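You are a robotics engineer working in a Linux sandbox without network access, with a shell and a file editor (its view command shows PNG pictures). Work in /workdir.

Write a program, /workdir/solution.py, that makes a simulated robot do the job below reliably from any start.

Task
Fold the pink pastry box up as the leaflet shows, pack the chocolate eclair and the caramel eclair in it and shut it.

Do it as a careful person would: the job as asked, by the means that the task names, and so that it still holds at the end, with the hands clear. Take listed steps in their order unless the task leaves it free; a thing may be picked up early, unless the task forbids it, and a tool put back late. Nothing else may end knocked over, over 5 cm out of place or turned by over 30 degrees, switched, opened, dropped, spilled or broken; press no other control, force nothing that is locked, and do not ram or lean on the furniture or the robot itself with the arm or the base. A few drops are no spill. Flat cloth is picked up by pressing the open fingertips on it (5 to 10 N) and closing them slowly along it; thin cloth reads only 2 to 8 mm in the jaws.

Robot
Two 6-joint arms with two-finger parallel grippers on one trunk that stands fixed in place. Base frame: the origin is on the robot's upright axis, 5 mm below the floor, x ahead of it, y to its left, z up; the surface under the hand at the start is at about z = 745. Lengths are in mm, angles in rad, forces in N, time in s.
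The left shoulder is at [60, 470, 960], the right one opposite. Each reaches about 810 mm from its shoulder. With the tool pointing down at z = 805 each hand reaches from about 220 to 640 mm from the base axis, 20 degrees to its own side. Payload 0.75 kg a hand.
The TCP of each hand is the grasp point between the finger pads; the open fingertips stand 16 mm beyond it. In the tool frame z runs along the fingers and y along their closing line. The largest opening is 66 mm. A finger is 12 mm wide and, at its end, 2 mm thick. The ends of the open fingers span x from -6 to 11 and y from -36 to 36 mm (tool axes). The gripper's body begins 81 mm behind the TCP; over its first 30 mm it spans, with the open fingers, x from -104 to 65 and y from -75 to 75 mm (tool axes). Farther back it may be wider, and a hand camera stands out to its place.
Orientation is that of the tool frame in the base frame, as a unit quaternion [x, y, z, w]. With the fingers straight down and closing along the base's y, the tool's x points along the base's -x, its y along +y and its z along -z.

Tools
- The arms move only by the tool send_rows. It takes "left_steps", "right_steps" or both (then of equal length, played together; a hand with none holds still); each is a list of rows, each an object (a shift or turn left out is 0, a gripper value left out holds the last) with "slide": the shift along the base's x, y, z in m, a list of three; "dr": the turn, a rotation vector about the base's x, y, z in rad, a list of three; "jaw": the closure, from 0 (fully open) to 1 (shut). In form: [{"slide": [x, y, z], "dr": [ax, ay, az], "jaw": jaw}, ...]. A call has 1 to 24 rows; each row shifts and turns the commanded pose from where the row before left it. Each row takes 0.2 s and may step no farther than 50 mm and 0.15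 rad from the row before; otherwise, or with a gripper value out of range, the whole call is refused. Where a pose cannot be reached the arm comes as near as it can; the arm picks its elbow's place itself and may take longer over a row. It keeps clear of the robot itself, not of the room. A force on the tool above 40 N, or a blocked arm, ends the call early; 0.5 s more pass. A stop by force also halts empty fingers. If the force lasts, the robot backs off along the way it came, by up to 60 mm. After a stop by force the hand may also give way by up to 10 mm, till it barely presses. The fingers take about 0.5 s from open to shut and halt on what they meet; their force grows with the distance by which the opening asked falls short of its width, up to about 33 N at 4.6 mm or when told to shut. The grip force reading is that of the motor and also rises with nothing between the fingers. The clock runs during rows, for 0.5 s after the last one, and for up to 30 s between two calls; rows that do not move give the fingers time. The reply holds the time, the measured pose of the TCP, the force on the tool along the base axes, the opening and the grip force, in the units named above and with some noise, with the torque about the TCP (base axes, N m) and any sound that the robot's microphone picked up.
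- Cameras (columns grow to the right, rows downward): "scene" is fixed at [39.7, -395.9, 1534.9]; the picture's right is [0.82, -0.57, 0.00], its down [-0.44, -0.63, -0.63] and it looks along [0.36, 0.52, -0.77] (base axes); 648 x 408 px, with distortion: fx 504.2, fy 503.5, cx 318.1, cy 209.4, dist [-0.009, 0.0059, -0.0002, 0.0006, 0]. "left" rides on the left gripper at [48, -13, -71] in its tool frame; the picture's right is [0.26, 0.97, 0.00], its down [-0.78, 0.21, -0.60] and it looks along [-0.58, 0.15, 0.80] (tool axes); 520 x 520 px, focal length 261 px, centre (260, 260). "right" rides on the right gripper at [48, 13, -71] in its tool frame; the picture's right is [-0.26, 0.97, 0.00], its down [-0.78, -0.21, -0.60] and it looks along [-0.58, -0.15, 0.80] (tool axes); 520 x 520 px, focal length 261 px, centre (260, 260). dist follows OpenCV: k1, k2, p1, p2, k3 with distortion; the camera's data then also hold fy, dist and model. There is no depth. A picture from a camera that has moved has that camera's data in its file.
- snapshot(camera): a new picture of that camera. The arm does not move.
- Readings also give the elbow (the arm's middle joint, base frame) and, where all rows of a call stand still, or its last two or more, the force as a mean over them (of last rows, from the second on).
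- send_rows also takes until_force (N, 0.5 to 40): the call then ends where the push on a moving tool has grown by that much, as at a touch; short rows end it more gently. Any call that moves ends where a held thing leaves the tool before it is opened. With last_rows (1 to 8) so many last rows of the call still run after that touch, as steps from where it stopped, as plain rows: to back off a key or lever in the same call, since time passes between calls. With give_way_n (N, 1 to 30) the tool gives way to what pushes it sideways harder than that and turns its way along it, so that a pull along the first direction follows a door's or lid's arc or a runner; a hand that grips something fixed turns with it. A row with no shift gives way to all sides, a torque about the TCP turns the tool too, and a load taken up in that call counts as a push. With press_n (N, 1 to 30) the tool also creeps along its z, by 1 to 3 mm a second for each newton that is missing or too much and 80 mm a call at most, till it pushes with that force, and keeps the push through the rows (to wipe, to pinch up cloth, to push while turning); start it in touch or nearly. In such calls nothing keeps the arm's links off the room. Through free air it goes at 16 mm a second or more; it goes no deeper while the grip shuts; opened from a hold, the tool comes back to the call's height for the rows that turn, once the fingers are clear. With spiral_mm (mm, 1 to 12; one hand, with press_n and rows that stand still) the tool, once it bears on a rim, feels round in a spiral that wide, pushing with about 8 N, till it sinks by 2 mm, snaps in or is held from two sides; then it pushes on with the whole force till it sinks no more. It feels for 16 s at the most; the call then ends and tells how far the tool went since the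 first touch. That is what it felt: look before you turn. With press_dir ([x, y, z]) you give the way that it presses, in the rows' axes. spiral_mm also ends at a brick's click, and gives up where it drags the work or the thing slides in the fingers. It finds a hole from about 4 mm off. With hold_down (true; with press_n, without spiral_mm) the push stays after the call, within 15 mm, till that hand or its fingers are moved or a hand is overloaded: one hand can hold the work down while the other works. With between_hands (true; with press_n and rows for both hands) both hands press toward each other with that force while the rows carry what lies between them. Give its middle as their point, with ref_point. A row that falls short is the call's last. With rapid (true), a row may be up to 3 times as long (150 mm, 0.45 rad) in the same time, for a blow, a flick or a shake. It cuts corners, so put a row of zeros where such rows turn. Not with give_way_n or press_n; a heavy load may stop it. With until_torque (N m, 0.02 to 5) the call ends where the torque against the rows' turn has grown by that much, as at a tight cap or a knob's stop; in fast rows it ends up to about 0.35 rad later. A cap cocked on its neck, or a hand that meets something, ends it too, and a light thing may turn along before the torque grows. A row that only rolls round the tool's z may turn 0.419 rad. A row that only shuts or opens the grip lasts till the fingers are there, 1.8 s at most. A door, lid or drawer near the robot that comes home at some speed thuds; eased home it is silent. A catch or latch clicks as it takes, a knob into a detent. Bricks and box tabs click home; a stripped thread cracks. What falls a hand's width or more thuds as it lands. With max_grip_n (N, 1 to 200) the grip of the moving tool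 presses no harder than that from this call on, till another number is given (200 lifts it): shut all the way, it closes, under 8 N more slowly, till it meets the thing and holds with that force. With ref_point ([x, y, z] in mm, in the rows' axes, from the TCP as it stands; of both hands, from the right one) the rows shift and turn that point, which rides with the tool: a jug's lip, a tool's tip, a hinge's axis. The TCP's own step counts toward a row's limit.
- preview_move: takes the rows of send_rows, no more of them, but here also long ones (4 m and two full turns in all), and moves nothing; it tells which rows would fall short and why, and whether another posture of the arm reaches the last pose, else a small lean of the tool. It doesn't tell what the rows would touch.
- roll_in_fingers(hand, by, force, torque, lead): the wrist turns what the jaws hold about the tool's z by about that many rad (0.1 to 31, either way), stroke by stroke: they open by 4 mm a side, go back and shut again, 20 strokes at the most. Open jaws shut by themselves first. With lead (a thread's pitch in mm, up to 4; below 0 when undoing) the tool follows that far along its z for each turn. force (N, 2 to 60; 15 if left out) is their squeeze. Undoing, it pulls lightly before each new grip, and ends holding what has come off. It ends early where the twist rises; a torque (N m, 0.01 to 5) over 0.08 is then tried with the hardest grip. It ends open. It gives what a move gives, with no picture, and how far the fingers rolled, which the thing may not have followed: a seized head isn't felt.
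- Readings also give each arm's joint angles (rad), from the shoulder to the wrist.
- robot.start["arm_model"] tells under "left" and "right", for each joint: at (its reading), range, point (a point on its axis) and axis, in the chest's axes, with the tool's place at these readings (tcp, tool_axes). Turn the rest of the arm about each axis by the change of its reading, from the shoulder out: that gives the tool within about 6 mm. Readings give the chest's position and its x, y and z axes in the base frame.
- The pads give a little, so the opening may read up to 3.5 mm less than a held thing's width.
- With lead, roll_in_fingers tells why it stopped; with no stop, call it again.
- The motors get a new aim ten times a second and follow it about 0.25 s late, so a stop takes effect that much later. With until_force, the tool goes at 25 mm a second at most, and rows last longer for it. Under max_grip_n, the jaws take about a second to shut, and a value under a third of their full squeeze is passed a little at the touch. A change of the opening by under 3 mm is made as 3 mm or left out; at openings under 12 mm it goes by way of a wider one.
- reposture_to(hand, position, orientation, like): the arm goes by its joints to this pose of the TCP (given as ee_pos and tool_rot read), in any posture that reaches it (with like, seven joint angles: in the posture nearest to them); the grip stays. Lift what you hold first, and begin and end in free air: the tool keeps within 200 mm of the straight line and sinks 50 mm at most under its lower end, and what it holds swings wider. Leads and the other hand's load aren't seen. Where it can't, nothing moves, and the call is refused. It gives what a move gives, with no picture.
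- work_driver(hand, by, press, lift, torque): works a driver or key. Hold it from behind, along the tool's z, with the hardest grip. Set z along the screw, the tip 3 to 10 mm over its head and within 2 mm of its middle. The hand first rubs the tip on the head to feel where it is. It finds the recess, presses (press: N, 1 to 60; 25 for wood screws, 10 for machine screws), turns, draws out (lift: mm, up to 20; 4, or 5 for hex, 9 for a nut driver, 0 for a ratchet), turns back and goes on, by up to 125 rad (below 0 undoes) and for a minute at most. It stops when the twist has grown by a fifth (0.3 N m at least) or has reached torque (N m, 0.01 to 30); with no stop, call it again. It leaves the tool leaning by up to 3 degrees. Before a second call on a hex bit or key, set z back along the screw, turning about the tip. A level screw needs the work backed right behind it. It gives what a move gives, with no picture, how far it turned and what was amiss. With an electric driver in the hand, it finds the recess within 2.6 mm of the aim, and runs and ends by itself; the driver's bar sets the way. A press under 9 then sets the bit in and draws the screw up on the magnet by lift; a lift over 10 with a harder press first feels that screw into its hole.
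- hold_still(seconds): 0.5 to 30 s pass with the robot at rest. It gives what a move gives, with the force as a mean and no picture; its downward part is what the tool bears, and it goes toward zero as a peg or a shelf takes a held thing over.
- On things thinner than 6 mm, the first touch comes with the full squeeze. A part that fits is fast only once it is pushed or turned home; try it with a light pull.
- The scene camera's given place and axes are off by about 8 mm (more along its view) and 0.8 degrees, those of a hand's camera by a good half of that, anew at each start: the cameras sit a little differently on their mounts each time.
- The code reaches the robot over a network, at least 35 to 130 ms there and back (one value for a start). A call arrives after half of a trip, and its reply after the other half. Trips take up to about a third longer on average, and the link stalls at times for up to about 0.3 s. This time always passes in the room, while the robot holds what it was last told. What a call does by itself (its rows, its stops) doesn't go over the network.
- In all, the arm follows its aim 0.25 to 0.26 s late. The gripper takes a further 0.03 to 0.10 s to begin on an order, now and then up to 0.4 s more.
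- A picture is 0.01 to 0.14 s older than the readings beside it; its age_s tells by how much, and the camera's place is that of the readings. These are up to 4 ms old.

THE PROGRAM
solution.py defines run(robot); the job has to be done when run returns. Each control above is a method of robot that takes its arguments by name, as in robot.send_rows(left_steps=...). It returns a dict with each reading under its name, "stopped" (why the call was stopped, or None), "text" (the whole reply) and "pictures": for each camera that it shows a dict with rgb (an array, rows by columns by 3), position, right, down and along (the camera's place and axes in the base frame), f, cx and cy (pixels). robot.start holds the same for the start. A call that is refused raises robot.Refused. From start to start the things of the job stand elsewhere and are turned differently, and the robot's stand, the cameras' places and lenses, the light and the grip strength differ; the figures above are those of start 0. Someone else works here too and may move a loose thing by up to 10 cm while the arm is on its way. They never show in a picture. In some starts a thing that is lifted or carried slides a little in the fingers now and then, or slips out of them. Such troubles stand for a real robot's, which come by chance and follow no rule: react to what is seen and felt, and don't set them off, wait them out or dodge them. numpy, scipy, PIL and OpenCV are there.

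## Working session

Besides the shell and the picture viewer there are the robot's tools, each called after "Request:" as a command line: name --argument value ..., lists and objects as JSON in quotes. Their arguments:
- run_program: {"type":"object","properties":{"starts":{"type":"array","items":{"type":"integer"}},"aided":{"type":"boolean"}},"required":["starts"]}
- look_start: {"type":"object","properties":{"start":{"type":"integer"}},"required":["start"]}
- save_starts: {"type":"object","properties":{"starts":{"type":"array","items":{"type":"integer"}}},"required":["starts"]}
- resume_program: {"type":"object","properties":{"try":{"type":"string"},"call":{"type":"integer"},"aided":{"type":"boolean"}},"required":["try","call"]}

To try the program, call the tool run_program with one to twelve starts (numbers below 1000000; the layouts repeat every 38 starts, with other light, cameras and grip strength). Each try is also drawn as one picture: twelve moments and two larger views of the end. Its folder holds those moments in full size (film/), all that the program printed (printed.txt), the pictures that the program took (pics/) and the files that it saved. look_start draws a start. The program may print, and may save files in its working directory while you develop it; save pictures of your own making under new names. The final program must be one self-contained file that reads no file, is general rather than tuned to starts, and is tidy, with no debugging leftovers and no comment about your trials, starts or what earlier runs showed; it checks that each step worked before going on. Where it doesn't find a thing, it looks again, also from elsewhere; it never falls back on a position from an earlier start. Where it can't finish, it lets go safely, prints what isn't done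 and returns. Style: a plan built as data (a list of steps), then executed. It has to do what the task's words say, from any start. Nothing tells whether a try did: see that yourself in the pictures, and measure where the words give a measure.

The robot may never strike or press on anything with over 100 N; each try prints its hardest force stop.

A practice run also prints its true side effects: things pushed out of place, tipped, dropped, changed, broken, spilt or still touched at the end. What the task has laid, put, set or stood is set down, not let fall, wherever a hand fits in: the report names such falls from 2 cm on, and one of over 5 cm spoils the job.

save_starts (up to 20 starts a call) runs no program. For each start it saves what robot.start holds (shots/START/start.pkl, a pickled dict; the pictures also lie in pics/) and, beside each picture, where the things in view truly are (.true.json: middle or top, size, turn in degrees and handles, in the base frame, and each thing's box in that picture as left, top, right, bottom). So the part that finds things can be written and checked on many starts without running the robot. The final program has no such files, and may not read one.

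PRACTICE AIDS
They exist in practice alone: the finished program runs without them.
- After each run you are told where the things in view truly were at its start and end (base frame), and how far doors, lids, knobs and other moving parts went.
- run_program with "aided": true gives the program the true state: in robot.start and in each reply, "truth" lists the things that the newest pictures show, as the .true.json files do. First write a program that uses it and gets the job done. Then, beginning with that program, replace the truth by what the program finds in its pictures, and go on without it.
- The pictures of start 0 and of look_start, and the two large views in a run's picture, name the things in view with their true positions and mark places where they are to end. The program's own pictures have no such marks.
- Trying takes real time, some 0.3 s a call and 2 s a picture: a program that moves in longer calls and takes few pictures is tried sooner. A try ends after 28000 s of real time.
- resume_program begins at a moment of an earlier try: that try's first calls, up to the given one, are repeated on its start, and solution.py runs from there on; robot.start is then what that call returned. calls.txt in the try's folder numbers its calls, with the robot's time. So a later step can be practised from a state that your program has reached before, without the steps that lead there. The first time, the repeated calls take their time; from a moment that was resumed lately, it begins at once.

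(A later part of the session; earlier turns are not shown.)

```bash
cd /workdir && cat src/f_bench.py src/g_hands.py
```

```text
# ---------------------------------------------------------------- the work bench

CAMERAS = (*HANDS, "scene")
MIDDLE = vec(400, 80, 745)
VANTAGES = (((0, 8, 0, 150), (-35, 35, 60, 110), (-10, 45, 140, 150), (10, 35, -80, 110), (10, 25, -140, 80), (60, 15, -40, 170)),
            ((0, 12, -70, 110), (-30, 55, -100, 130), (10, 45, -150, 110), (-40, 30, 10, 90), (10, 40, 80, 90), (-25, 50, 140, 130)))
LOOKOUTS = ((0, 20, -70, 150), (0, 8, 0, 190), (-20, 45, 140, 190))


class Bench:
    """What is known about the table, the box and the robot's own errors, and the looks that keep it up to date."""

    def __init__(self, robot):
        self.robot = robot
        self.rig = Rig(robot)
        self.place = pose(MIDDLE)
        self.angles = dict.fromkeys(NAMES[1:], 0.0)
        self.scene = given_pose(robot.start["pictures"]["scene"])
        self.cameras = HANDS
        self.surveys = []
        self.shots = []
        self.doubts = {}
        self.sighting = None
        self.table = None
        self.tray = None
        self.eclairs = {}
        self.packed = {}

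    @property
    def height(self):
        return self.place[2, 3]

    def shoot(self, camera):
        """A picture with the readings that belong to it."""
        picture = self.robot.snapshot(camera=camera)["pictures"][camera]
        return camera, picture, {hand: (self.rig.joints(hand), self.rig.gap(hand)) for hand in HANDS}

    def develop(self, shot, hide_box=False):
        camera, picture, readings = shot
        parts = [(STAND, np.eye(4))] + [(PANELS[name].solid, self.place @ T) for name, T in folded(self.angles).items() if hide_box]
        for hand, (q, gap) in readings.items():
            T = self.rig.arms[hand].tip(q)
            own = hand_parts(hand, T, gap)
            parts += own[:2] if hand == camera else own + limb_parts(hand, q)
            parts += [(solid, T) for solid in self.rig.loads[hand]]
        return View(picture, self.rig.arms[camera].camera(readings[camera][0]) if camera in HANDS else self.scene, parts)

    def view(self, camera, hide_box=False):
        return self.develop(self.shoot(camera), hide_box)

    def obstacles(self, hand):
        other = OTHER[hand]
        points = [box_points(self.place, self.angles), points_of(hand_parts(other, self.rig.goal(other), self.rig.gap(other)))]
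        points += [apply(T, sheet(ECLAIR, 12) + (0, 0, ECLAIR[2] / 2)) for T in self.eclairs.values()]
        if self.table:
            points += [self.table.fence(self.height), apply(self.tray, sheet(TRAY, 20) + (0, 0, TRAY[2]))]
        return np.vstack(points)

    def travel(self, hand, T, gap=OPEN, later=()):
        self.rig.travel(hand, self.rig.posture(hand, T, later), gap, self.obstacles(hand), self.height)

    def peer(self, hand, target, turn, tilt, roll, distance):
        """Points a hand's camera at a target between the open fingers, from farther back or above where it has to."""
        heading, arm, obstacles = heading_to(hand, target), self.rig.arms[hand], self.obstacles(hand)
        for back in range(0, 300, 20):
            for lean in (tilt, tilt / 2):
                R = rolled_tool(heading + turn * SIDE[hand], lean, roll * SIDE[hand])
                sight = R @ unit(TIP[:3, 3] - arm.mount[:3, 3] + (20, 0, 0))
                tip = target - distance * sight - back * vec(cos(heading), sin(heading), -0.3)
                T = pose(tip, rot(0.7 * np.cross(sight, unit(target - tip))) @ R)
                if any(q[2] < 2.6 and self.rig.clearance(hand, q, OPEN, obstacles, self.height) > 25 for q in arm.postures(T, 0.1)):
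                    self.travel(hand, T)
                    return True
        return False

    def sight_blank(self, view, reach, turn):
        """The flat blank as one camera sees it, or None."""
        play = (15, 0.012 if view.T is self.scene else 0.06)
        sighting = Sighting([view], scan_box([view], self.place, {}, reach, turn), {}, (1e-3, 1e-3, 1e-5), {}, play)
        return sighting if sighting.share() > 0.75 and sighting.matched.sum() > 60 else None

    def find_blank(self):
        for target in MIDDLE + vec((0, 0, 0), (0, 170, 0), (0, -170, 0)):
            for hand in sorted(HANDS, key=lambda hand: self.rig.tip(hand)[1, 3] * SIDE[hand]):
                self.stand_by(hand, target)
            found = [s for s in (self.sight_blank(self.view(camera), 300, np.pi) for camera in CAMERAS) if s]
            if found:
                seen = max(found, key=lambda s: s.matched.sum()).seen_at[0]
                self.place = pose((*seen[:2, 3], self.height), rot_z(yaw_of(seen)))
                return
        raise Failure("the flat box is not to be seen")

    def stand_by(self, hand, target=MIDDLE, aside=250):
        tip = vec(320, 40 + aside * SIDE[hand], 990)
        T = pose(tip, axes_from(target - tip - (0, 0, 500), shoulder(hand) - tip))
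        if np.abs(difference(T, self.rig.goal(hand)) * WEIGHTS).max() > 1:
            self.travel(hand, T)

    def survey(self, vantages):
        """Shows the flat blank to both hands' cameras from several sides, and calibrates the arms and cameras by it."""
        shots = []
        for hand in HANDS:
            own = []
            for vantage in vantages:
                if self.peer(hand, apply(self.place, (0, 45, 0)), *vantage):
                    own.append(self.shoot(hand))
                    shots += [self.shoot("scene")] if len(own) == 1 else []
            self.stand_by(hand)
            shots += own + [self.shoot(camera) for camera in HANDS]
            if not self.surveys:
                self.rig.arms[hand].mount = finger_mount(hand, [picture for _, picture, _ in own])
        shots.append(self.shoot("scene"))
        self.calibrate(self.measure(shots))
        records = self.measure(shots)
        place, agreeing = self.calibrate(records)
        astray = sum(apart(self.rig.arms[hand].camera(readings[hand][0]) @ M, place) > 10 for hand, readings, M, _ in records if hand in HANDS)
        if astray > 1 or any(sum(record[0] == hand for record in agreeing) < 4 for hand in HANDS):
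            raise Failure("the views of the flat box disagree")
        self.surveys.append((place, agreeing))
        self.shots = shots

    def measure(self, shots):
        """For each shot that shows the blank: the camera, the readings, the blank's pose in that camera and its weight."""
        records = []
        for shot in shots:
            view = self.develop(shot)
            sighting = self.sight_blank(view, 60, 0.16)
            if sighting:
                doubt = sighting.covariance[3:, 3:] + np.diag(np.repeat((0.3, 0.0015), 3)**2)
                records.append((shot[0], shot[2], inv(view.T) @ sighting.seen_at[0], np.linalg.cholesky(np.linalg.inv(doubt)).T))
        return records

    def calibrate(self, records):
        """Fits the joints' offsets, the arms' footing and the blank's places to all surveys so far."""
        surveys = self.surveys + [(self.place, [record for record in records if record[0] in HANDS])]
        limits = np.tile(vec(0.02, 0.008, 0.008, 0.04, 0.025, 0.025, 3, 3, 3, 0.008, 0.008, 0.008), 2)

        def misses(x):
            for arm, own in zip(self.rig.arms.values(), x[:24].reshape(2, 12)):
                arm.offsets, arm.base = own[:6], pose(shoulder(arm.hand)) @ nudge(own[6:]) @ pose(-shoulder(arm.hand))
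            out = [x[:24] / limits]
            for (place, seen), shift in zip(surveys, x[25:].reshape(-1, 3)):
                self.place = slid(pose((*place[:2, 3], x[24]), place[:3, :3]), *shift)
                out += [weight @ difference(inv(self.rig.arms[hand].camera(readings[hand][0]) @ M) @ self.place, np.eye(4))
                        for hand, readings, M, weight in seen]
            return np.concatenate(out)

        start = np.r_[np.zeros(24), self.height, np.zeros(3 * len(surveys))]
        fit = least_squares(misses, least_squares(misses, start, x_scale="jac").x, loss="soft_l1", x_scale="jac", max_nfev=25)
        errors = np.linalg.norm(misses(fit.x)[24:].reshape(-1, 6), axis=1)
        for camera, _, M, _ in sorted(records, key=lambda record: np.linalg.det(record[3])):
            if camera == "scene":
                self.scene, self.cameras = self.place @ inv(M), CAMERAS
        return self.place, [record for error, record in zip(errors[::-1], surveys[-1][1][::-1]) if error < 6]

    def expect(self, doubt, angles):
        """Takes note of where creases should have come to rest, give or take so many degrees."""
        self.angles.update(angles)
        self.doubts.update(dict.fromkeys(angles, doubt))

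    def settle(self, *names):
        """Takes note of creases that are held at right angles from now on."""
        for name in names:
            self.angles[name] = 90
            self.doubts.pop(name, None)

    def glance(self, spread=4):
        """Updates the box's place and creases from what the cameras see now; tells whether they saw it well."""
        views = [self.view(camera) for camera in self.cameras]
        seen = Sighting(views, self.place, self.angles, (spread, spread, spread / 100), self.doubts)
        if seen.share() < 0.75:
            moved = Sighting(views, scan_box(views, self.place, self.angles, 120, 0.7), self.angles, (6, 6, 0.06), self.doubts)
            seen = max(seen.reconsidered(), moved.reconsidered(), key=Sighting.merit)
        else:
            seen = seen.reconsidered()
        if not seen.trusted():
            return False
        self.sighting, self.place, self.angles = seen, seen.place, seen.angles
        self.doubts = {name: np.hypot(seen.errors[name], 4) for name in self.doubts}
        return True

    def look(self, *hands, spread=4, anew=False):
        """Looks at the box from where the hands are and then, or at once if anew, from vantages of the named hands in turn."""
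        if not anew and self.glance(spread):
            return
        for vantage in LOOKOUTS:
            for hand in hands:
                if OTHER[hand] in hands:
                    self.stand_by(OTHER[hand])
                if self.peer(hand, apply(self.place, (0, 20, 40)), *vantage) and self.glance(spread):
                    return
            self.doubts = {name: max(doubt, 20) for name, doubt in self.doubts.items()}
        raise Failure("the box does not look as it should")

    def look_at_tray(self):
        """Finds the tray and the eclairs on it from above, about where it was last seen."""
        for roll in (0, -60, 60, 0):
            self.peer(RIGHT, self.tray[:3, 3], 0, 10, roll, 230)
            self.shots.append(self.shoot(RIGHT))
            view, before = self.develop(self.shots[-1], hide_box=True), self.tray
            seen = {kind: find_eclair(view, kind, pose(ON_TRAY) @ before, 130) for kind in KINDS if kind not in self.packed}
            self.eclairs = {kind: T for kind, T in seen.items() if T is not None}
            guesses = [(before, 20), (before, 120)]
            if len(self.eclairs) == 2:
                a, b = (T[:3, 3] - ON_TRAY for T in self.eclairs.values())
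                guesses[0] = pose((a + b) / 2, axes_from(UP, a - b)), 20
            found = next((T for T in (find_tray(view, *guess) for guess in guesses) if T is not None), None)
            if found is not None:
                self.tray = found
                if apart(found, before) < 60:
                    return
        raise Failure("the tray is not to be seen")

    def locate_eclair(self, kind):
        """Looks for an eclair all over the table."""
        middle = pose(ON_TRAY + (430, -150, self.height))
        for aside in ((0, 0, 0), (-60, -180, 0), (60, 150, 0), (-120, 0, 0), (120, -100, 0)):
            self.peer(RIGHT, middle[:3, 3] + aside, 0, 8, 0, 240)
            self.shots += [self.shoot(RIGHT), self.shoot("scene")]
            for shot in self.shots[-2:]:
                found = find_eclair(self.develop(shot, hide_box=True), kind, middle, 300)
                if found is not None:
                    return found
        raise Failure(f"the {kind} eclair is not to be seen")

    def map_table(self):
        """Finds the tray under the eclairs, the table's edges and the leaflet."""
        self.tray = self.locate_eclair("caramel") @ pose(-ON_TRAY, rot_z(np.pi / 2))
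        self.look_at_tray()
        for target, roll in (((420, -250), -90), ((330, -380), 0), ((480, -380), -90)):
            if self.peer(RIGHT, vec(*target, self.height), 0, 10, roll, 230):
                self.shots.append(self.shoot(RIGHT))
        self.table = Table((self.develop(shot) for shot in self.shots), self.height,
                           [box_points(self.place, {}), apply(self.tray, sheet(TRAY, 8))])


# ---------------------------------------------------------------- holding and carrying

FRONTWARD = vec(0, -1, 0)
LID_HELD = -10


def at(p, R, gap=None, force=(0, 0, 0)):
    return Key(pose(p, R), gap, force)


def finger_at(p, R, toward, gap, force=(0, 0, 0)):
    """The key that puts at p the one fingertip that lies toward a direction."""
    return at(p - R[:, 1] * np.sign(R[:, 1] @ toward) * gap / 2, R, gap, force)


def inward(hand, tilt, camera_side):
    """Tool axes that lean from a hand's own side toward the middle of the box."""
    return tool(90 - 90 * SIDE[hand], tilt, camera_side)


def resting_on(x, y, z, R):
    """The pose at which the shut fingers just touch a level face."""
    return pose((x, y, z - points_of(hand_parts(LEFT, pose(R=R), 0)[:2])[:, 2].min()), R)


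def touching(name, angles, spot, R, gap=0, finger=0):
    """The pose at which a finger (-1 or 1; 0 for both) touches a panel's outer face near a spot of the flat blank."""
    frame, panel = folded(angles)[name], PANELS[name]
    start, card = apply(frame, (*spot, 0)) - R[:, 1] * finger * gap / 2, apply(frame, panel.points - UP * CARD / 2)
    near, far = -3, 40
    for _ in range(9):
        middle = (near + far) / 2
        parts = [part for part, side in zip(hand_parts(LEFT, pose(start - frame[:3, 2] * middle, R), gap), (-1, 1)) if side != -finger]
        points = np.minimum(apply(inv(frame), points_of(parts)), (np.inf, np.inf, CARD / 2))
        near, far = (middle, far) if min(distance_to(parts, card).min(), panel.solid.distance(points).min()) < 0 else (near, middle)
    return pose(start - frame[:3, 2] * far, R)


class Hands(Bench):
    """Moves given in the box frame, and the ways in which one hand steadies the box for the other."""

    def __init__(self, robot):
        super().__init__(robot)
        self.holding = dict.fromkeys(HANDS)
        self.locked = set()

    def frame(self, name, **angles):
        return folded({**self.angles, **angles})[name]

    def here(self, hand):
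        return inv(self.place) @ self.rig.goal(hand)

    def reach(self, hand, T, gap=OPEN, later=()):
        """Takes a hand to a pose by a clear way, in a posture that suits the keys that come later."""
        self.travel(hand, self.place @ T, gap, [self.place @ key.T for key in later])

    def together(self, tracks, speed=60, rows=1):
        self.rig.trace({hand: [Key(self.place @ key.T, key.gap, self.place[:3, :3] @ key.force) for key in keys]
                        for hand, keys in tracks.items()}, speed, rows)

    def go(self, hand, *keys, speed=60, rows=1):
        """Moves one hand. If the other one pins the box down, it braces against this one's push."""
        tracks, other = {hand: keys}, OTHER[hand]
        if self.holding[other] == "down":
            tracks[other] = [Key(self.here(other), None, (-0.6 * key.force[0], -0.6 * key.force[1], self.rig.force[other][2])) for key in keys]
        self.together(tracks, speed, rows)

    def shift(self, hand, by=(0, 0, 0), gap=None, force=(0, 0, 0), speed=60, rows=1):
        self.go(hand, Key(pose(by) @ self.here(hand), gap, force), speed=speed, rows=rows)

    def draw_back(self, hand, by):
        self.shift(hand, -by * self.here(hand)[:3, 2], speed=80)

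    def sinking(self, hand):
        """How much higher the fingertips rest than they were told to."""
        return self.rig.tip(hand)[2, 3] - self.rig.goal(hand)[2, 3]

    def check_grip(self, hand, what, plies=1):
        self.rig.wait(0.4)
        if not (0.7, 2.4, 5.9)[plies - 1] < self.rig.gap(hand) < 3 * plies + 5:
            raise Failure(f"the {hand} hand has no hold of the {what} (opening {self.rig.gap(hand):.1f})")

    def pin_down(self, hand, x, y, R, newtons=16):
        self.let_go(hand)
        T = resting_on(x, y, CARD, R)
        self.reach(hand, pose(15 * UP) @ T, 0)
        self.go(hand, Key(T), Key(T, None, -newtons * UP), speed=40)
        self.holding[hand] = "down"

    def hold_front(self, hand, aside):
        """Pinches the upright front wall from above and leans on it."""
        if self.holding[hand] != "front":
            self.let_go(hand)
            lean = rot((np.radians(90 - self.angles["front"]), 0, 0))
            T = pose(apply(self.frame("front"), (-SIDE[hand] * aside, -88, CARD / 2)), lean @ inward(hand, 45, UP))
            upright = at((-SIDE[hand] * aside, -51.5, 38), inward(hand, 45, UP))
            self.reach(hand, pose(40 * lean[:, 2]) @ T, 24, [Key(T), upright])
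            self.go(hand, Key(T), Key(T, 0))
            self.holding[hand] = "front"
            self.check_grip(hand, "front wall")
            self.go(hand, upright)
            self.shift(hand, force=-7 * UP, rows=2)

    def lid_grip(self, hand, x, before=CARD, behind=0.0, force=0, **angles):
        """The key of a hand that reaches round the lid from its side, its fingertips so far before and behind the outer face."""
        s = -SIDE[hand]
        T = self.frame("lid", **angles) @ pose((s * x, 163, (before - behind) / 2), axes_from((-s * sin(68), -cos(68), 0), (0, 1, 0)))
        return Key(T, before + behind if before > CARD else 0, (-s * force, 0, 0))

    def hold_lid(self, hand):
        """Pinches the upright lid from the side. A wing that is folded up already is squeezed flat onto the lid."""
        if self.holding[hand] in ("lid", "wing"):
            return
        self.let_go(hand)
        if self.angles[hand + " wing"] < 45:
            self.reach(hand, self.lid_grip(hand, 135).T, 40, [self.lid_grip(hand, 50)])
            self.go(hand, Key(self.lid_grip(hand, 50).T), self.lid_grip(hand, 50))
            self.holding[hand] = "lid"
            self.check_grip(hand, "lid")
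        else:
            def pushing(angle, force):
                x = 73.5 + 33 * cos(angle) + 1.5 * sin(angle)
                return self.lid_grip(hand, x, 1.5 + 33 * sin(angle) - 1.5 * cos(angle), np.interp(x, (45, 60), (2, 13)), force)

            self.reach(hand, self.lid_grip(hand, 115, 38, 10).T, 48, [self.lid_grip(hand, 41), self.lid_grip(hand, 41, lid=5)])
            self.go(hand, self.lid_grip(hand, 95, 36, 13))
            self.holding[hand] = "wing"
            self.go(hand, *(pushing(angle, 3) for angle in range(70, 131, 15)), pushing(145, 2), pushing(160, 0), self.lid_grip(hand, 41), speed=40)
            self.expect(4, {hand + " wing": 172})
            self.check_grip(hand, "folded wing", 2)
        self.go(hand, Key(self.frame("lid", lid=LID_HELD) @ inv(self.frame("lid")) @ self.here(hand), None, -2 * UP))
        self.expect(6, {"lid": LID_HELD})

    def let_go(self, hand):
        held, self.holding[hand] = self.holding[hand], None
        T = self.here(hand)
        if held == "down":
            self.go(hand, Key(T), Key(pose(25 * UP) @ T))
        elif held == "front":
            self.go(hand, Key(T), Key(T, 24))
            self.shift(hand, 40 * UP)
            if not self.locked:
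                self.expect(15, {"front": 55})
        elif held == "lid":
            self.shift(hand, gap=32)
            self.go(hand, Key(self.lid_grip(hand, 135).T))
        elif held == "wing":
            self.go(hand, *(self.lid_grip(hand, *station) for station in ((43, 15, 3), (48, 32, 5), (55, 54, 12), (110, 54, 12))), speed=50)
            self.expect(12, {hand + " wing": 100})

    def carry(self, hand, place):
        """Slides the box by what the hand holds of it."""
        T, force = self.here(hand), self.rig.force[hand]
        if np.abs(difference(place, self.place) * WEIGHTS).max() > 6:
            self.go(hand, Key(T))
            self.place = place
            self.go(hand, Key(T), Key(T, None, force), speed=50)

    def bring(self, place):
        """Slides the folded box to a place by its front wall, lets go and looks at it."""
        if np.abs(difference(self.place, place) * WEIGHTS).max() > 15:
            self.stand_by(RIGHT)
            self.hold_front(LEFT, 15)
            self.carry(LEFT, place)
        self.let_go(LEFT)
        self.look(RIGHT, LEFT, spread=8, anew=True)

    def release(self):
        """Lets go of everything and backs both hands off."""
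        for hand in sorted(HANDS, key=lambda hand: bool(self.holding[hand])):
            if not self.holding[hand]:
                self.shift(hand, gap=min(self.rig.gap(hand) + 20, OPEN) if self.rig.gap(hand) > 1 else None)
                self.shift(hand, 25 * UP - 45 * self.here(hand)[:3, 2], speed=50)
            self.let_go(hand)
            self.rig.grip(hand, self.rig.opening[hand], 200)

    def withdraw(self):
        """Takes both hands out of the box's way."""
        for hand in HANDS:
            self.stand_by(hand)

    def find_box_again(self):
        """Finds out where the box is and how its creases stand, also when it has gone a long way."""
        if not self.glance(8):
            found = scan_box([self.view(camera) for camera in self.cameras], self.place, self.angles, 300, np.pi)
            if apart(found, self.place) > 50:
                self.place = found
            self.look(*HANDS, spread=12, anew=True)
```

```bash
cd /workdir && cat src/h_arrange.py
```

```text
# ---------------------------------------------------------------- making room

def outline(*names):
    return EDGE_POINTS[np.isin(EDGE_PANEL, [NAMES.index(name) for name in names])][::6] * (1, 1, 0)


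Stage = namedtuple("Stage", "footprint overhead stations")
Stage.__doc__ = "What a stage of the job needs free on the table and above it, and the places (x, y, degrees) that suit both arms."
STAGES = {
    "flat": Stage(outline(*NAMES), np.vstack([block((-280, -200, -120), (255,), (0,)), block((140, 210), (185,), (0,))]),
                  ((345, 60, -82), (335, 88, -82), (360, 85, -89), (318, 60, -80), (355, 20, -82), (320, 20, -80), (320, -20, -80))),
    "walls": Stage(np.vstack([outline(*(name for name in NAMES if "lid" not in lineage(name))), block((240,), (-60, -20, 20), (0,))]),
                   block((-200, 0, 200), (135,), (0,)),
                   ((395, 50, -90), (395, 95, -92), (400, 135, -94), (395, 0, -88), (378, 50, -90), (378, 0, -90))),
    "wings": Stage(sheet((200, 140), 20), block((-120, 120), (150,), (0,)), ((352, 0, -90),)),
    "lid": Stage(sheet((200, 140), 20), block((-120, 120), (150,), (0,)), ((382, 0, -92), (388, 25, -97))),
}
BALANCE = vec(0, 40, 0)
TRAY_SCALE = vec(1, 1, 80)


def off_tray(tray, points):
    return (np.abs(apply(inv(tray), points)[..., :2]) - TRAY[0] / 2).max(-1)


def shortfall(room, needed):
    return np.maximum(needed - room, 0).max(-1)


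class Arranger(Hands):
    """Finds places at which both arms can work on the box, and slides the tray and the blank accordingly."""

    def __init__(self, robot):
        super().__init__(robot)
        self.places = {}
        self.tray_moved = np.zeros(3)

    def misfit(self, stage, place, tray_shift=0):
        """How much room a stage lacks with the box at a place."""
        return (shortfall(off_tray(self.tray, apply(place, stage.footprint) - tray_shift), 15)
                + 2 * shortfall(self.table.clear(apply(place, np.vstack([stage.footprint, stage.overhead]))), 8)
                + shortfall(self.table.inside(apply(place, sheet((130, 70), 200))), 0))

    def choose_places(self):
        """Chooses the box's place for each stage; gives the shift of the tray that makes room for them all."""
        shifts = block(np.arange(-160, 161, 10), np.arange(-260, 101, 10), (0,))
        rim, middles = apply(self.tray, sheet(TRAY, 45)) + shifts[:, None], self.tray[:3, 3] + shifts
        blank, length = apply(self.place, STAGES["flat"].footprint), np.linalg.norm(shifts, axis=1)
        cost = length + 80 * (length > 0) + 20 * (
            shortfall(self.table.inside(rim), -8) + shortfall(self.table.clear(rim), 10)
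            + np.max([shortfall(off_tray(self.tray, blank - part * shifts[:, None]), 8 * part) for part in (0.3, 0.6, 1)], 0)
            + np.maximum(np.linalg.norm((middles - shoulder(RIGHT))[:, :2], axis=1) - 535, 0) + np.maximum(300 - middles[:, 0], 0))
        options = {}
        for name, stage in STAGES.items():
            places = [pose((x, y, self.height), rot_z(np.radians(yaw))) for x, y, yaw in stage.stations]
            options[name] = places, np.array([12 * rank + 20 * self.misfit(stage, T, shifts[:, None]) for rank, T in enumerate(places)])
            cost += options[name][1].min(0)
        self.places = {name: places[costs[:, cost.argmin()].argmin()] for name, (places, costs) in options.items()}
        return shifts[cost.argmin()]

    def can_reach(self, hand, T, gap):
        """Whether a hand gets to a pose with its body clear of the robot's stand and of the leaflet."""
        body = hand_parts(hand, T, gap)[2:]
        return (any(0.55 < q[2] < 2.75 for q in self.rig.arms[hand].postures(T, 0.15)) and STAND.distance(points_of(body)).min() > 10
                and distance_to(body, self.table.fence(self.height)).min(initial=99) > 10)

    def slide_tray(self, by):
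        """Pinches the tray's rim where the fingers stay farthest from the eclairs, and slides it by (x, y, turn)."""
        move = slid(self.tray, *by) @ inv(self.tray)
        eclairs = np.vstack([np.zeros((1, 3))] + [apply(T, sheet(ECLAIR, 8)) for T in self.eclairs.values()])
        grips = []
        for quarter, along, tilt, camera in block(range(4), (0, -30, 30), (5, 20, 35, -12), (-1, 1)):
            T = self.tray @ pose(R=rot_z(quarter * np.pi / 2)) @ pose((TRAY[int(quarter) % 2] / 2 - 1, along, 5), tool(180, tilt, (0, camera, 0)))
            room = min(distance_to(hand_parts(RIGHT, T, 26), eclairs).min(), 14)
            grips.append((abs(tilt - 12) + abs(along) / 3 - 5 * room + 10 * T[:3, 0] @ unit(T[:3, 3] - shoulder(RIGHT)), T))
        grip = next((T for _, T in sorted(grips, key=lambda grip: grip[0])
                     if self.can_reach(RIGHT, T, 26) and self.can_reach(RIGHT, move @ T, 26)), None)
        if grip is None:
            raise Failure("the tray's rim is out of reach")
        end = move @ grip
        self.travel(RIGHT, pose(45 * UP) @ grip, 26, [grip, end])
        self.rig.trace({RIGHT: [Key(pose(10 * UP) @ grip), Key(grip, None, -6 * UP), Key(grip, 0, -2 * UP)]}, 30)
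        self.check_grip(RIGHT, "tray")
        self.rig.trace({RIGHT: [Key(end, None, -UP)]}, 50)
        self.rig.trace({RIGHT: [Key(end, 20), Key(pose(45 * UP) @ end)]}, 50)
        self.follow_tray(move)

    def follow_tray(self, move=np.eye(4)):
        """Finds the tray after the robot has moved it, and takes note of how far it went."""
        before, self.tray = self.tray, move @ self.tray
        try:
            self.look_at_tray()
        finally:
            x, y, turn = difference(self.tray, before)[[0, 1, 5]]
            self.tray_moved += (x, y, wrap(4 * turn) / 4)

    def move_tray(self, wanted):
        """Slides the tray by what wanted() asks for, until that is next to nothing."""
        for _ in range(3):
            by = wanted()
            if np.linalg.norm(by * TRAY_SCALE) < 15:
                return
            self.slide_tray(by)
        raise Failure("the tray does not follow the hand")

    def make_room(self):
        self.look_at_tray()
        self.move_tray(self.choose_places)

    def return_tray(self):
        if np.linalg.norm(self.tray_moved * TRAY_SCALE) > 28:
            self.look_at_tray()
            self.clear_way()
            self.move_tray(lambda: -self.tray_moved)

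    def clear_way(self):
        """Pushes the shut box along until it is out of the tray's way home."""
        way, R = [slid(self.tray, *-part * self.tray_moved) for part in (0.5, 1)], inward(RIGHT, 40, -UP)
        for _ in range(5):
            need = next((d for d in range(0, 250, 10)
                         if all(off_tray(T, apply(self.place, sheet((170, 110), 15) - (d, 0, 0))).min() > 10 for T in way)), 250)
            if not need:
                return
            stroke = min(need + 10, 90)
            self.stand_by(LEFT, aside=400)
            self.reach(RIGHT, pose((100, 0, 70), R), 60)
            self.go(RIGHT, *(at((x, 0, z), R) for x, z in ((100, 22), (88 - stroke, 22), (105 - stroke, 25), (105 - stroke, 80))), speed=40)
            self.place = self.place @ pose((-stroke, 0, 0))
            self.look(RIGHT, spread=10, anew=True)
        raise Failure("the box stays in the tray's way")

    def next_stop(self, goal):
        """The end of one stroke on the blank's cheapest way to a place, round the tray and the leaflet."""
        shape, steps, home = (21, 33, 36), vec(20, 20, np.pi / 18), (7, 12, 0)
        origin = goal @ pose(BALANCE)
        points = STAGES["flat"].footprint[::2] - BALANCE
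        shifts = block(np.arange(shape[0]) - home[0], np.arange(shape[1]) - home[1], (0,)) * 20
        cost = np.zeros(shape)
        for k in range(shape[2]):
            moved = apply(slid(origin, 0, 0, k * steps[2]), points) + shifts[:, None]
            room = off_tray(self.tray, moved)
            cost[..., k] = (shortfall(room, 15) + shortfall(room, 80) / 15 + shortfall(self.table.clear(moved), 15)
                            + shortfall(moved[..., 0], 160) / 4
                            + shortfall(self.table.inside(moved.mean(1, keepdims=True)), 70)).reshape(shape[:2]) / 3
        moves = block(*[(-1, 0, 1)] * 3).astype(int)
        lengths, to_go = np.linalg.norm(moves, axis=1), np.full(shape, 1e6)
        for _ in range(50):
            to_go = grey_erosion(to_go, structure=-lengths.reshape(3, 3, 3), mode="wrap") + cost
            to_go[home], to_go[[0, -1]], to_go[:, [0, -1]] = 0, 1e6, 1e6
        cell = (difference(self.place @ pose(BALANCE), origin)[[0, 1, 5]] / steps).round().astype(int) + home
        for _ in range(3):
            cell += moves[(to_go[tuple(((cell + moves) % shape).T)] + 0.99 * lengths).argmin()]
        return slid(origin, *(cell - home) * steps) @ pose(-BALANCE)

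    def footholds(self, hand, stop):
        """Spots well inside the blank on which a hand can press all along a stroke, each with the tool's axes."""
        for spot in [(x, 0, 0) for x in range(-150, 151, 50)] + [(0, y, 0) for y in (-50, 60, 110, 160, 200)]:
            ends = [apply(T, spot) for T in (self.place, stop)]
            for tilt, turn in ((30, 0), (42, 0), (15, 0), (25, -50), (5, 0)):
                R = rolled_tool(heading_to(hand, np.mean(ends, 0)) + turn * SIDE[hand], tilt, 0)
                if all(self.table.inside(p[None])[0] > 15 and self.can_reach(hand, pose(p + 5 * UP, R), 0) for p in ends):
                    yield vec(*spot), R
                    break

    def stroke_to(self, stop):
        """The fingertips' tracks that drag the blank to a stop: of both hands where they can reach it, else of one."""
        holds = {hand: list(self.footholds(hand, stop)) for hand in HANDS}
        choices = [(200 + np.linalg.norm(hold[0] - BALANCE), {hand: hold}) for hand in HANDS for hold in holds[hand]]
        choices += [(np.linalg.norm((a[0] + b[0]) / 2 - BALANCE) - min(np.linalg.norm(a[0] - b[0]), 220), {LEFT: a, RIGHT: b})
                    for a in holds[LEFT] for b in holds[RIGHT] if min(T[1, :3] @ (a[0] - b[0]) for T in (self.place, stop)) > 90]
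        way = [blend(self.place, stop, t) for t in (0, 0.4, 0.8, 1.15)]
        for _, choice in sorted(choices, key=lambda c: c[0]):
            tracks = {hand: [resting_on(*apply(T, spot + CARD * UP), R) for T in way] for hand, (spot, R) in choice.items()}
            if len(tracks) == 1 or all(hands_apart(*(hand_parts(hand, tracks[hand][i], 0) for hand in HANDS)) > 25 for i in (0, -1)):
                return tracks
        return {}

    def slide_blank(self):
        """Drags the flat blank under pressing fingertips: two of them steer it, one only draws it nearer."""
        self.withdraw()
        for _ in range(20):
            off = difference(self.places["flat"], self.place)
            if np.linalg.norm(off[:2]) < 9 and abs(off[5]) < 0.045:
                return
            stop = self.next_stop(self.places["flat"])
            tracks = self.stroke_to(stop)
            if len(tracks) < 2:
                shift = apply(stop, BALANCE) - apply(self.place, BALANCE)
                stop = pose(shift if shift @ unit(off[:3]) > 30 else 45 * unit(off[:3])) @ self.place
                tracks = self.stroke_to(stop)
            if not tracks:
                raise Failure("the flat box is out of reach")
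            for hand, poses in tracks.items():
                self.travel(hand, pose(15 * UP) @ poses[0], 0, poses)
            self.rig.trace({hand: [Key(poses[0]), *(Key(T, None, -6 * UP) for T in poses), Key(poses[-1]), Key(pose(30 * UP) @ poses[-1])]
                            for hand, poses in tracks.items()}, 50)
            self.place = stop
            self.withdraw()
            self.look(*HANDS, spread=15)
            if off_tray(self.tray, apply(self.place, STAGES["flat"].footprint)).min() < 5:
                self.follow_tray()
                self.withdraw()
        raise Failure("the flat box does not follow the hands")
```

```bash
cd /workdir && cat src/i_fold.py
```

```text
# ---------------------------------------------------------------- folding

LID_VIEW = pose((-160, -20, 150), tool(10, 62, UP))


class Folder(Arranger):
    """The folds of the leaflet. Card springs back by about two fifths, so each crease is folded well past its place."""

    def require(self, name, low, high):
        if not low <= self.angles[name] <= high:
            raise Failure(f"the {name} crease stands at {self.angles[name]:.0f} degrees")

    def pry(self, hand, crease, y, length, push, lift, angle, aside=0, later=()):
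        """Raises a flat panel by friction: one finger pushes on its cut edge and rises on an arc."""
        out, R = vec(-SIDE[hand], 0, 0), inward(hand, 12, FRONTWARD)

        def key(radius, z, force=(0, 0, 0)):
            return finger_at(out * (crease + radius) + (0, y, z), R, out, OPEN, force)

        def arc(angles):
            return [key(length * cos(a), level + length * sin(a), (0, aside, 0) - push * (out * cos(a) + UP * sin(a))
                        + lift * min(1, 0.3 + a / 20) * (UP * cos(a) - out * sin(a))) for a in angles]

        self.reach(hand, key(length + 8, 70).T, OPEN, later)
        self.look(hand)
        self.reach(hand, key(length + 8, 20).T, OPEN, later)
        self.go(hand, key(length + 7, 7), key(length + 5, 0, -2 * UP), speed=35)
        level = self.sinking(hand)
        self.go(hand, key(length, level, (0, aside, -2) - push * out), speed=10)
        self.go(hand, *arc(np.degrees(vec(2, 4, 6, 8) / length)), speed=10)
        if angle:
            self.go(hand, *arc(np.arange(np.degrees(12 / length), angle + 1, 4)), speed=40)
        self.go(hand, key(length + 8, 1 + 0.6 * max(8, length * sin(angle))), speed=30, rows=3)

    def pry_up(self, name, *how):
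        """Pries until the panel's edge stays high enough for a finger to slip under it."""
        crease, y, length, push, *rest = how
        for more in (0, 2, 4):
            if self.angles[name] > 12:
                return
            self.pry(LEFT, crease, y, length, push + more, *rest)
            self.expect(12, {name: 14})
            self.shift(LEFT, (-10, 0, 60), speed=100)
            self.look(LEFT)
        self.require(name, 12, 70)

    def grip_wing(self):
        """Takes the lid by its left wing."""
        later = [Key(self.wing_grip(back, 0, 45 - 0.4 * back)) for back in range(20, 141, 20)]
        if self.angles["back"] < 15:
            if self.angles["left wing"] <= 12:
                self.pin_down(RIGHT, 45, 155, tool(150, 42, (1, -1, 0)))
                self.pry_up("left wing", 71.9, 165, 45.8, 9, 3, 45)
            self.pin_down(RIGHT, 60, -22, tool(152, 50, (1, -0.35, 0)))
            self.look(LEFT)
            R = inward(LEFT, 50, FRONTWARD)
            first, *under = (finger_at(vec(x, 165, z), R, -UP, 40) for x, z in ((-135, 22), (-125, 9), (-92, 7)))
            self.reach(LEFT, first.T, 40, later)
            self.go(LEFT, *under)
            self.angles["left wing"] = 45
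        else:
            self.pin_down(RIGHT, 60, -22, tool(152, 50, (1, -0.35, 0)))
            self.reach(LEFT, self.wing_grip() @ pose((0, 0, -50)), 40, later)
            self.go(LEFT, Key(self.wing_grip()))
        self.go(LEFT, Key(self.wing_grip(), 0), rows=6)
        self.check_grip(LEFT, "wing")

    def wing_grip(self, *angles):
        """The left hand's pose on the wing, for angles of the back wall, the lid and the wing."""
        return self.frame("left wing", **dict(zip(("back", "lid", "left wing"), angles))) @ pose((-85, 168, CARD / 2), inward(LEFT, 90, FRONTWARD))

    def raise_back(self):
        """Rolls the lid over the floor, presses the back wall down on it and bends the lid out of the way."""
        def pressing(angle, off, force=(0, 0, 0), R=tool(205, 38, FRONTWARD)):
            return at(apply(self.frame("back", back=angle), (20, 98, -off)), R, None, force)

        self.grip_wing()
        start = vec(*(self.angles[name] for name in ("back", "lid", "left wing")))
        self.expect(30, {"back": 60, "lid": 0, "left wing": 10})
        self.go(LEFT, *(Key(self.wing_grip(*angles)) for angles in np.linspace(start, (110, 0, -12), 12)), Key(self.wing_grip(120, 0, -12)))
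        self.check_grip(LEFT, "wing")
        self.holding[RIGHT], T = None, self.here(RIGHT)
        self.go(RIGHT, Key(T), Key(pose(10 * UP) @ T), at((150, -10, 40), T[:3, :3]), at((175, -5, 70), T[:3, :3]), speed=120)
        self.go(LEFT, Key(self.wing_grip(130, 0, -12), None, -UP), Key(self.wing_grip(140, 0, -12), None, -2 * UP))
        self.angles["back"] = 135
        self.reach(RIGHT, pose((130, 30, 110), tool(205, 38, FRONTWARD)), 0, [pressing(155, 3), pressing(100, 4, R=tool(210, 55, FRONTWARD))])
        self.angles["back"] = 80
        self.go(RIGHT, pressing(135, 25), pressing(136, 3), speed=80)
        self.together({RIGHT: [pressing(angle, 3, (0, -4, -force)) for angle, force in ((143, 8), (149, 13), (155, 16))],
                       LEFT: [Key(self.wing_grip(*angles)) for angles in ((143, -5, -12), (149, -28, -10), (155, -56, -4))]}, 40)
        for force in (20, 24):
            if self.sinking(RIGHT) > 2:
                self.go(RIGHT, pressing(155, 3, (0, -3, -force)), rows=4)
        self.rig.wait(4.6)
        self.together({RIGHT: [pressing(145, 3, (0, -3, -8)), pressing(135, 3, (0, -2, -3)),
                               pressing(120, 4, (0, -1, -1), tool(210, 45, FRONTWARD)), pressing(100, 4, R=tool(210, 55, FRONTWARD))],
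                       LEFT: [Key(self.wing_grip(back, lid, 0)) for back, lid in ((145, -38), (135, -30), (120, -28), (100, -28))]}, 50)
        self.go(RIGHT, at((100, 68, 52), tool(200, 55, FRONTWARD)), at((170, 68, 65), tool(180, 50, FRONTWARD)), speed=120)
        self.expect(12, {"back": 85, "lid": -24, "left wing": 8, "right wing": 0, "left back ear": -15, "right back ear": -15})
        self.check_grip(LEFT, "wing")
        self.place = self.places["walls"]
        self.go(LEFT, Key(self.wing_grip(90, -26, 5)))
        self.shift(LEFT, gap=40)
        self.shift(LEFT, (-55, 0, 0))
        self.look(*HANDS, spread=10, anew=True)
        self.require("back", 70, 100)

    def raise_front(self):
        """Rolls the front wall up by its ear, eases it to let the fingers slip on along it, and keeps hold of it."""
        def under(x, z, gap=40):
            return finger_at(vec(x, -88, z), inward(LEFT, np.interp(gap, (12, 40), (50, 55)), FRONTWARD), -UP, gap)

        def rolled(angle, x, gap, force=0):
            R = inward(LEFT, np.interp(angle, (20, 70), (50, 45)), (0, -cos(angle), sin(angle)))
            wall = self.frame("front", front=angle)
            return finger_at(apply(wall, (x, -88, 0)), R, -wall[:3, 2], gap, force * wall[:3, 2])

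        self.pin_down(RIGHT, 36, -15, rolled_tool(170, 41, -90))
        if self.angles["front"] < 25:
            self.pry_up("left front ear", 80, -72, 47.3, 7, 1.5, 46, 1)
            self.reach(LEFT, under(-140, 20).T, 40, [rolled(20, -80, 12), rolled(90, -40, 12)])
            self.go(LEFT, under(-132, 9), under(-110, 8), under(-94, 6.5, 30), under(-83, 7, 13), speed=40)
            self.expect(25, {"front": 45, "left front ear": 15})
            self.go(LEFT, *(rolled(angle, -80, 12, 3.5) for angle in range(20, 91, 10)), speed=40)
            self.go(LEFT, rolled(62, -82, 22), rolled(62, -62, 22), speed=40)
        else:
            entry = rolled(self.angles["front"] - 18, -64, 40)
            self.reach(LEFT, pose((-80, 0, 0)) @ entry.T, 40, [entry, rolled(90, -40, 22)])
            self.go(LEFT, entry, rolled(62, -60, 30, 3), speed=40)
        self.go(LEFT, rolled(78, -52, 22, 2), rolled(90, -40, 22, 3), speed=40)
        self.go(LEFT, at((-40, -51.5, 37), inward(LEFT, 45, UP), 0, (0, 1, 0)), rows=5)
        self.holding[LEFT] = "front"
        self.check_grip(LEFT, "front wall")
        self.shift(LEFT, force=-2 * UP)
        self.let_go(RIGHT)
        self.shift(LEFT, force=-7 * UP, rows=3)
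        self.expect(8, {"front": 88})
        self.look(RIGHT, anew=True)
        self.require("front", 70, 100)

    def steady(self, hand):
        """Has the other hand hold the front wall, and frees this one."""
        other = OTHER[hand]
        if self.holding[other] != "front" or self.holding[hand]:
            self.hold_front(other, 15 if self.angles[other + " outer"] > 60 else 24)
            self.let_go(hand)
            self.expect(6, {"front": 88})
            self.look(hand, anew=True)

    def fold_ear(self, hand, wall):
        """Sweeps an ear round with the shut fingers. A back wall that nothing holds yet leans out under the push."""
        s, name = -SIDE[hand], f"{hand} {wall} ear"
        R = inward(hand, 42, (s, 0.5, -1)) if wall == "front" else tool(90 + 73 * s, 51, (0, 1, 0))

        def pushing(angle, force=0):
            leaning = 68 if wall == "back" and not self.locked else self.angles[wall]
            angles = {name: angle, wall: np.interp(angle, (70, 140), (self.angles[wall], leaning))}
            return Key(touching(name, angles, (s * 114, 84 if wall == "back" else -84), R), 0, force * folded(angles)[name][:3, 2])

        self.steady(hand)
        start = self.angles[name]
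        ready = pushing(start - 15).T
        self.reach(hand, ready @ pose((0, 0, -60)), 0, [pushing(60), pushing(155)])
        self.expect(25, {name: 85})
        self.go(hand, Key(ready), *(pushing(angle, 1.5) for angle in np.linspace(start + 15, 155, 10)))
        self.rig.wait(3)
        self.go(hand, *(pushing(angle) for angle in np.linspace(135, 60, 6)), speed=80)
        self.draw_back(hand, 35)
        self.expect(12, {name: 85} if self.locked else {name: 85, wall: self.angles[wall]})
        self.look(hand, anew=True)
        self.require(name, 65, 110)

    def straighten_back(self, hand):
        """Pushes the back wall upright again by a wing; folding its ears makes it lean out."""
        R = inward(hand, 60, -FRONTWARD)
        self.steady(hand)
        for beyond in (102, 108, 114):
            if self.angles["back"] > 84:
                break
            keys = [at(apply(self.frame(hand + " wing", back=angle), (-SIDE[hand] * 105, 168, -6)), R)
                    for angle in np.linspace(self.angles["back"] - 8, beyond, 6)]
            self.reach(hand, keys[0].T @ pose((0, 0, -40)), 0)
            self.go(hand, *keys)
            self.go(hand, *keys[4:1:-1])
            self.draw_back(hand, 45)
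            self.expect(8, {"back": 85, "lid": self.angles["lid"], hand + " wing": self.angles[hand + " wing"]})
            self.look(hand, anew=True)
        self.require("back", 78, 97)

    def side_keys(self, hand, y, *stations):
        """A station: the finger (1 outer, -1 inner), its way out and up, the tilt, the opening, the push out and up."""
        out = vec(-SIDE[hand], 0, 0)
        return [finger_at(out * x + (0, y, z), rot((np.interp(x, (90, 150), (0.38, 0)), 0, 0)) @ inward(hand, tilt, FRONTWARD),
                          finger * out, gap, outward * out + upward * UP) for finger, x, z, tilt, gap, outward, upward in stations]

    def raise_side(self, hand):
        """Gets a finger under a side's far edge, rolls the outer wall upright and bends the inner wall over into the box."""
        def rolling(outer, bend=38, out=20, off=2, force=2):
            a = outer + bend
            return (1, 83.2 + 62 * cos(outer) + out * cos(a) + off * sin(a), 1.5 + 62 * sin(outer) + out * sin(a) - off * cos(a),
                    55, 50, -force * sin(a), force * cos(a))

        def run(*stations, y=-15, speed=50):
            self.go(hand, *self.side_keys(hand, y, *stations), speed=speed)

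        def enter(station):
            self.reach(hand, self.side_keys(hand, -15, station)[0].T, station[4], later)
            self.expect(30, {hand + " outer": 30, hand + " top": 40, hand + " inner": 20})

        outer, bend = self.angles[hand + " outer"], self.angles[hand + " top"] + self.angles[hand + " inner"]
        later = self.side_keys(hand, -15, rolling(15), rolling(90), (-1, 79, 16, 0, 0, 0, 0))
        if outer > 30 and bend > 65:
            x, z = 93 + 48 * cos(outer), 42 * sin(outer) - 5
            enter((1, x + 35, z + 50, 35, OPEN, 0, 0))
            return run((1, x, z, 35, OPEN, 0, 0), (1, 92, 42, 35, OPEN, -2, 0), (1, 96, 44, 15, 62, -1, -1))
        if 62 * sin(outer) + 53 * sin(outer + bend) > 30:
            enter(rolling(outer, bend / 2, 85, 8, 0))
            run(rolling(outer, bend, 45, 12, 0), rolling(outer + 5, bend, 25))
        else:
            self.pry(hand, 144, -24, 54.1, 8, 2.3, 0, later=later)
            run((1, 205, 7, 25, OPEN, 0, 0), y=-24)
            run((1, 203, 0, 25, OPEN, 0, -2), y=-24, speed=30)
            level = self.sinking(hand)
            run((1, 197.5, level, 25, OPEN, -7, -1), y=-24, speed=10)
            run((1, 197, level + 8, 25, OPEN, -7, 1.5), y=-24, speed=12)
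            self.expect(30, {hand + " outer": 30, hand + " top": 20, hand + " inner": 20})
            run((1, 195, 20, 34, OPEN, -6, 2), (1, 187, 38, 50, OPEN, -3, 2), (1, 165, 45, 55, 58, -2, 1.5), y=-24, speed=30)
        run(*(rolling(angle) for angle in np.linspace(max(30, outer + 10), 90, 5)))
        run((1, 56, 77, 50, 40, -1, -3))
        run((1, 50, 77, 35, 0, -1, -2.5), (-1, 44, 77, 10, 0, -1, -2.5))
        run((-1, 44, 77, 10, 60, -1, -2.5))

    def push_tab(self, hand):
        """Squeezes a rolled side together, so that its tab rides on the floor, and drags the tab into its slot with a light grip."""
        self.go(hand, *self.side_keys(hand, -15, (-1, 79, 18, 0, 0, 0, 0)), speed=50, rows=5)
        self.check_grip(hand, "side wall", 3)
        self.rig.grip(hand, 0, 9)
        self.rig.wait(0.6)
        self.shift(hand, -3 * UP, force=-16 * UP, rows=4)
        self.shift(hand, -4 * UP, force=-18 * UP, rows=6)
        self.shift(hand, 2 * UP)
        self.rig.grip(hand, 20, 200)

    def tab_is_home(self):
        return any("click" in sound for sound in self.rig.sounds)

    def tuck_side(self, hand):
        """Turns the inner wall down inside the ears, and pushes its tab until it clicks into the slot in the floor."""
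        def run(*stations, rows):
            self.go(hand, *self.side_keys(hand, -15, *stations), speed=50, rows=rows)

        self.expect(20, {hand + " outer": 50, hand + " top": 47, hand + " inner": 60})
        run((-1, 40, 60, 10, 60, 0, -2.5), (-1, 45, 42, 8, 50, 1, -2.5), (-1, 56, 27, 4, 35, 1.5, -2), rows=10)
        run((-1, 60, 19, 2, 30, 2, -1), (-1, 63, 16.5, 2, 24, 2, -1), rows=4)
        for _ in range(3):
            self.push_tab(hand)
            if self.tab_is_home():
                self.expect(6, {hand + " outer": 90, hand + " top": 90, hand + " inner": 90})
                return self.shift(hand, (0, -15, 65), 30)
            run((-1, 69, 21, 0, 20, 0, 0), rows=3)
        raise Failure(f"the {hand} tab does not click into its slot")

    def press_ridge(self, hand):
        ridge = self.side_keys(hand, -5, (1, 78, 60, 0, 0, 0, 0))[0].T
        self.reach(hand, pose(18 * UP) @ ridge, 0)
        for force in (8, 14, 20):
            self.go(hand, Key(pose(2 * UP) @ ridge), Key(ridge, 0, -force * UP), speed=30)
            if self.tab_is_home():
                break
        self.go(hand, Key(ridge), Key(pose((0, -10, 30)) @ ridge))

    def fold_side(self, hand):
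        """Rolls a side over its two ears, which have to stand clear of it, and locks it."""
        self.steady(hand)
        if self.angles[hand + " outer"] < 75:
            for wall in ("back", "front"):
                if self.angles[f"{hand} {wall} ear"] < 76 and self.angles[hand + " outer"] < 15:
                    self.fold_ear(hand, wall)
            self.straighten_back(hand)
            self.raise_side(hand)
            self.rig.sounds.clear()
            self.tuck_side(hand)
        self.press_ridge(hand)
        self.expect(4, {"back": 89, "front": 89, f"{hand} front ear": 90, f"{hand} back ear": 90})
        self.expect(8, {hand + " outer": 90, hand + " top": 90, hand + " inner": 90})
        self.look(hand, anew=True)
        self.require(hand + " outer", 75, 110)
        self.locked.add(hand)
        self.settle("front", "back", *(f"{hand} {part}" for part in ("front ear", "back ear", "outer", "top", "inner")))

    def twist(self, hand, name, spot, pointing, camera_side, angle):
        """Pinches a panel of the lid near its free edge and turns it about its crease."""
        def key(a, gap=0):
            return Key(self.frame(name, **{name: a}) @ pose((*spot, CARD / 2), axes_from((*pointing, 0), (*camera_side, 0))), gap)

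        start, rest = self.angles[name], 0.56 * angle
        self.reach(hand, key(start).T @ pose((0, 0, -45)), 30, [key(a) for a in np.linspace(start, angle, 5)])
        self.go(hand, key(start, 30), key(start))
        self.check_grip(hand, name)
        self.expect(15, {name: rest})
        self.go(hand, *(key(a) for a in np.linspace(start, angle, 13)), speed=80)
        self.rig.wait(3)
        self.go(hand, *(key(a) for a in np.linspace(angle, rest, 6)), key(rest, 20), speed=80)
        self.draw_back(hand, 40)
        self.look(hand, anew=True)

    def present_lid(self, hand, place):
        """Has the other hand hold the lid with the box at one of its places, and frees this one."""
        if not any(self.holding.values()) and np.abs(difference(self.place, self.places[place]) * WEIGHTS).max() > 35:
            self.bring(self.places[place])
        self.hold_lid(OTHER[hand])
        self.let_go(hand)
        self.stand_by(hand)
        self.carry(OTHER[hand], self.places[place])
        self.look(hand, spread=8, anew=True)

    def fold_wing(self, hand):
        s, name = -SIDE[hand], hand + " wing"
        self.present_lid(hand, "wings")
        if self.angles[name] < 55:
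            self.twist(hand, name, (s * 105, 174), (-s * sin(25), -cos(25)), (s, 0), 128)
        self.require(name, 55, 125)
        self.hold_lid(hand)
        self.rig.wait(2)

    def fold_flap(self):
        self.present_lid(RIGHT, "lid")
        self.twist(RIGHT, "flap", (25, 242), (-cos(53), -sin(53)), (0, -1), 110)
        self.require("flap", 45, 85)

    def astride(self, lid, flap, slant, gap, force=0, out=35):
        """The right hand's key with its front finger on the flap or, without a flap angle, with its rear finger on the lid."""
        R = axes_from((-cos(38), -sin(38) * cos(slant), sin(38) * sin(slant)), (-1, 0, 0))
        T = touching("lid", {}, (5, 167.5), R, gap, 1) if flap is None else touching("flap", {"flap": flap}, (5, 206.1 + out), R, gap, -1)
        return Key(self.frame("lid", lid=lid) @ T, gap, -force * UP)

    def bend_flap_in(self, lid):
        """Sets the right hand astride the lid's front corner."""
        self.reach(RIGHT, self.astride(lid, 35, 5, 54, out=42).T, 54, [self.astride(a, 114, 36, 45) for a in (max(lid, 8), 64)])
        stations = (55, 5, 0), (70, 10, 2), (85, 18, 2.5), (100, 28, 2.5)
        self.go(RIGHT, *(self.astride(lid, flap, slant, 54, force) for flap, slant, force in stations), speed=40)

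    def hand_over_lid(self, lid):
        """Both hands tip the upright lid forward; then the left one leaves it to the right one."""
        if not self.holding[LEFT]:
            self.present_lid(RIGHT, "lid")
        self.bend_flap_in(LID_HELD)
        aside, angles = -self.here(LEFT)[0, 3], np.linspace(LID_HELD, lid, 4)[1:]
        self.together({RIGHT: [self.astride(a, 100, 28, 54, 2) for a in angles], LEFT: [self.lid_grip(LEFT, aside, lid=a) for a in angles]}, 40)
        self.expect(8, {"lid": lid, "flap": 100})
        self.let_go(LEFT)
        self.go(LEFT, Key(LID_VIEW))
        self.glance()

    def back_stop(self):
        """Sets the shut left fingers behind the back wall, so that the box cannot slide away from the push on its flap."""
        for heading in (-22, -14, -6):
            T = touching("back", self.angles, (-14, 92), tool(heading, 52, UP))
            if self.can_reach(LEFT, self.place @ pose((0, 12, 0)) @ T, 0):
                self.reach(LEFT, pose((0, 12, 0)) @ T, 0)
                return self.go(LEFT, Key(T, 0, 2 * FRONTWARD), speed=30)

    def lower_lid(self, *angles):
        for lid in angles:
            self.go(RIGHT, *(self.astride(a, 114, 36, 45, 2.5) for a in (lid - 4, lid)), speed=50)
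            self.expect(20, {"lid": 0.65 * lid, "flap": 75})
            if self.rig.lag(RIGHT) > 11:
                raise Failure("the lid jams")

    def swing_lid(self):
        """Brings the lid down with the flap bent to pass inside the front wall; then the rear finger pushes on alone."""
        lid = self.angles["lid"]
        if lid < 20:
            self.hand_over_lid(9)
            self.lower_lid(19, 29)
            self.back_stop()
        elif lid < 62:
            self.back_stop()
            self.bend_flap_in(lid)
        if lid < 62:
            self.lower_lid(*np.linspace(max(lid, 29), 64, 4)[1:])
            stations = (68, 44, 46, 4), (73, 60, 48, 5), (79, 76, 52, 6), (88, 90, 56, 6)
            self.go(RIGHT, *(self.astride(angle, None, *rest) for angle, *rest in stations), speed=30)
            self.rig.wait(1)
            self.expect(10, {"lid": 86, "flap": 92} if self.rig.lag(RIGHT) < 12 else {"lid": 48, "flap": 65})
            self.doubts = {name: doubt for name, doubt in self.doubts.items() if not name.endswith("wing")}
            self.shift(RIGHT, 50 * UP, OPEN)
            self.shift(LEFT, (-20, 12, 20))
            self.reach(LEFT, LID_VIEW)
            self.look(LEFT, RIGHT)
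        self.require("lid", 62, LID_SHUT)

    def press_lid(self):
        """Presses the lid home, after bringing it down again if it has sprung open."""
        R = inward(RIGHT, 35, UP)
        self.swing_lid()
        self.reach(LEFT, LID_VIEW)
        self.reach(RIGHT, pose((0, -30, 120), R), 0)
        self.go(RIGHT, *(at((0, -30, z), R, 0, -force * UP) for z, force in ((85, 4), (60, 4), (60, 12))), speed=25)
        self.rig.wait(3)
        self.go(RIGHT, at((0, -30, 60), R), at((0, -30, 110), R))
        self.expect(10, {"lid": 90, "flap": 90})
        self.look(RIGHT, anew=True)
        self.require("lid", 86, LID_SHUT)
        self.settle("lid", "flap", "left wing", "right wing")
```

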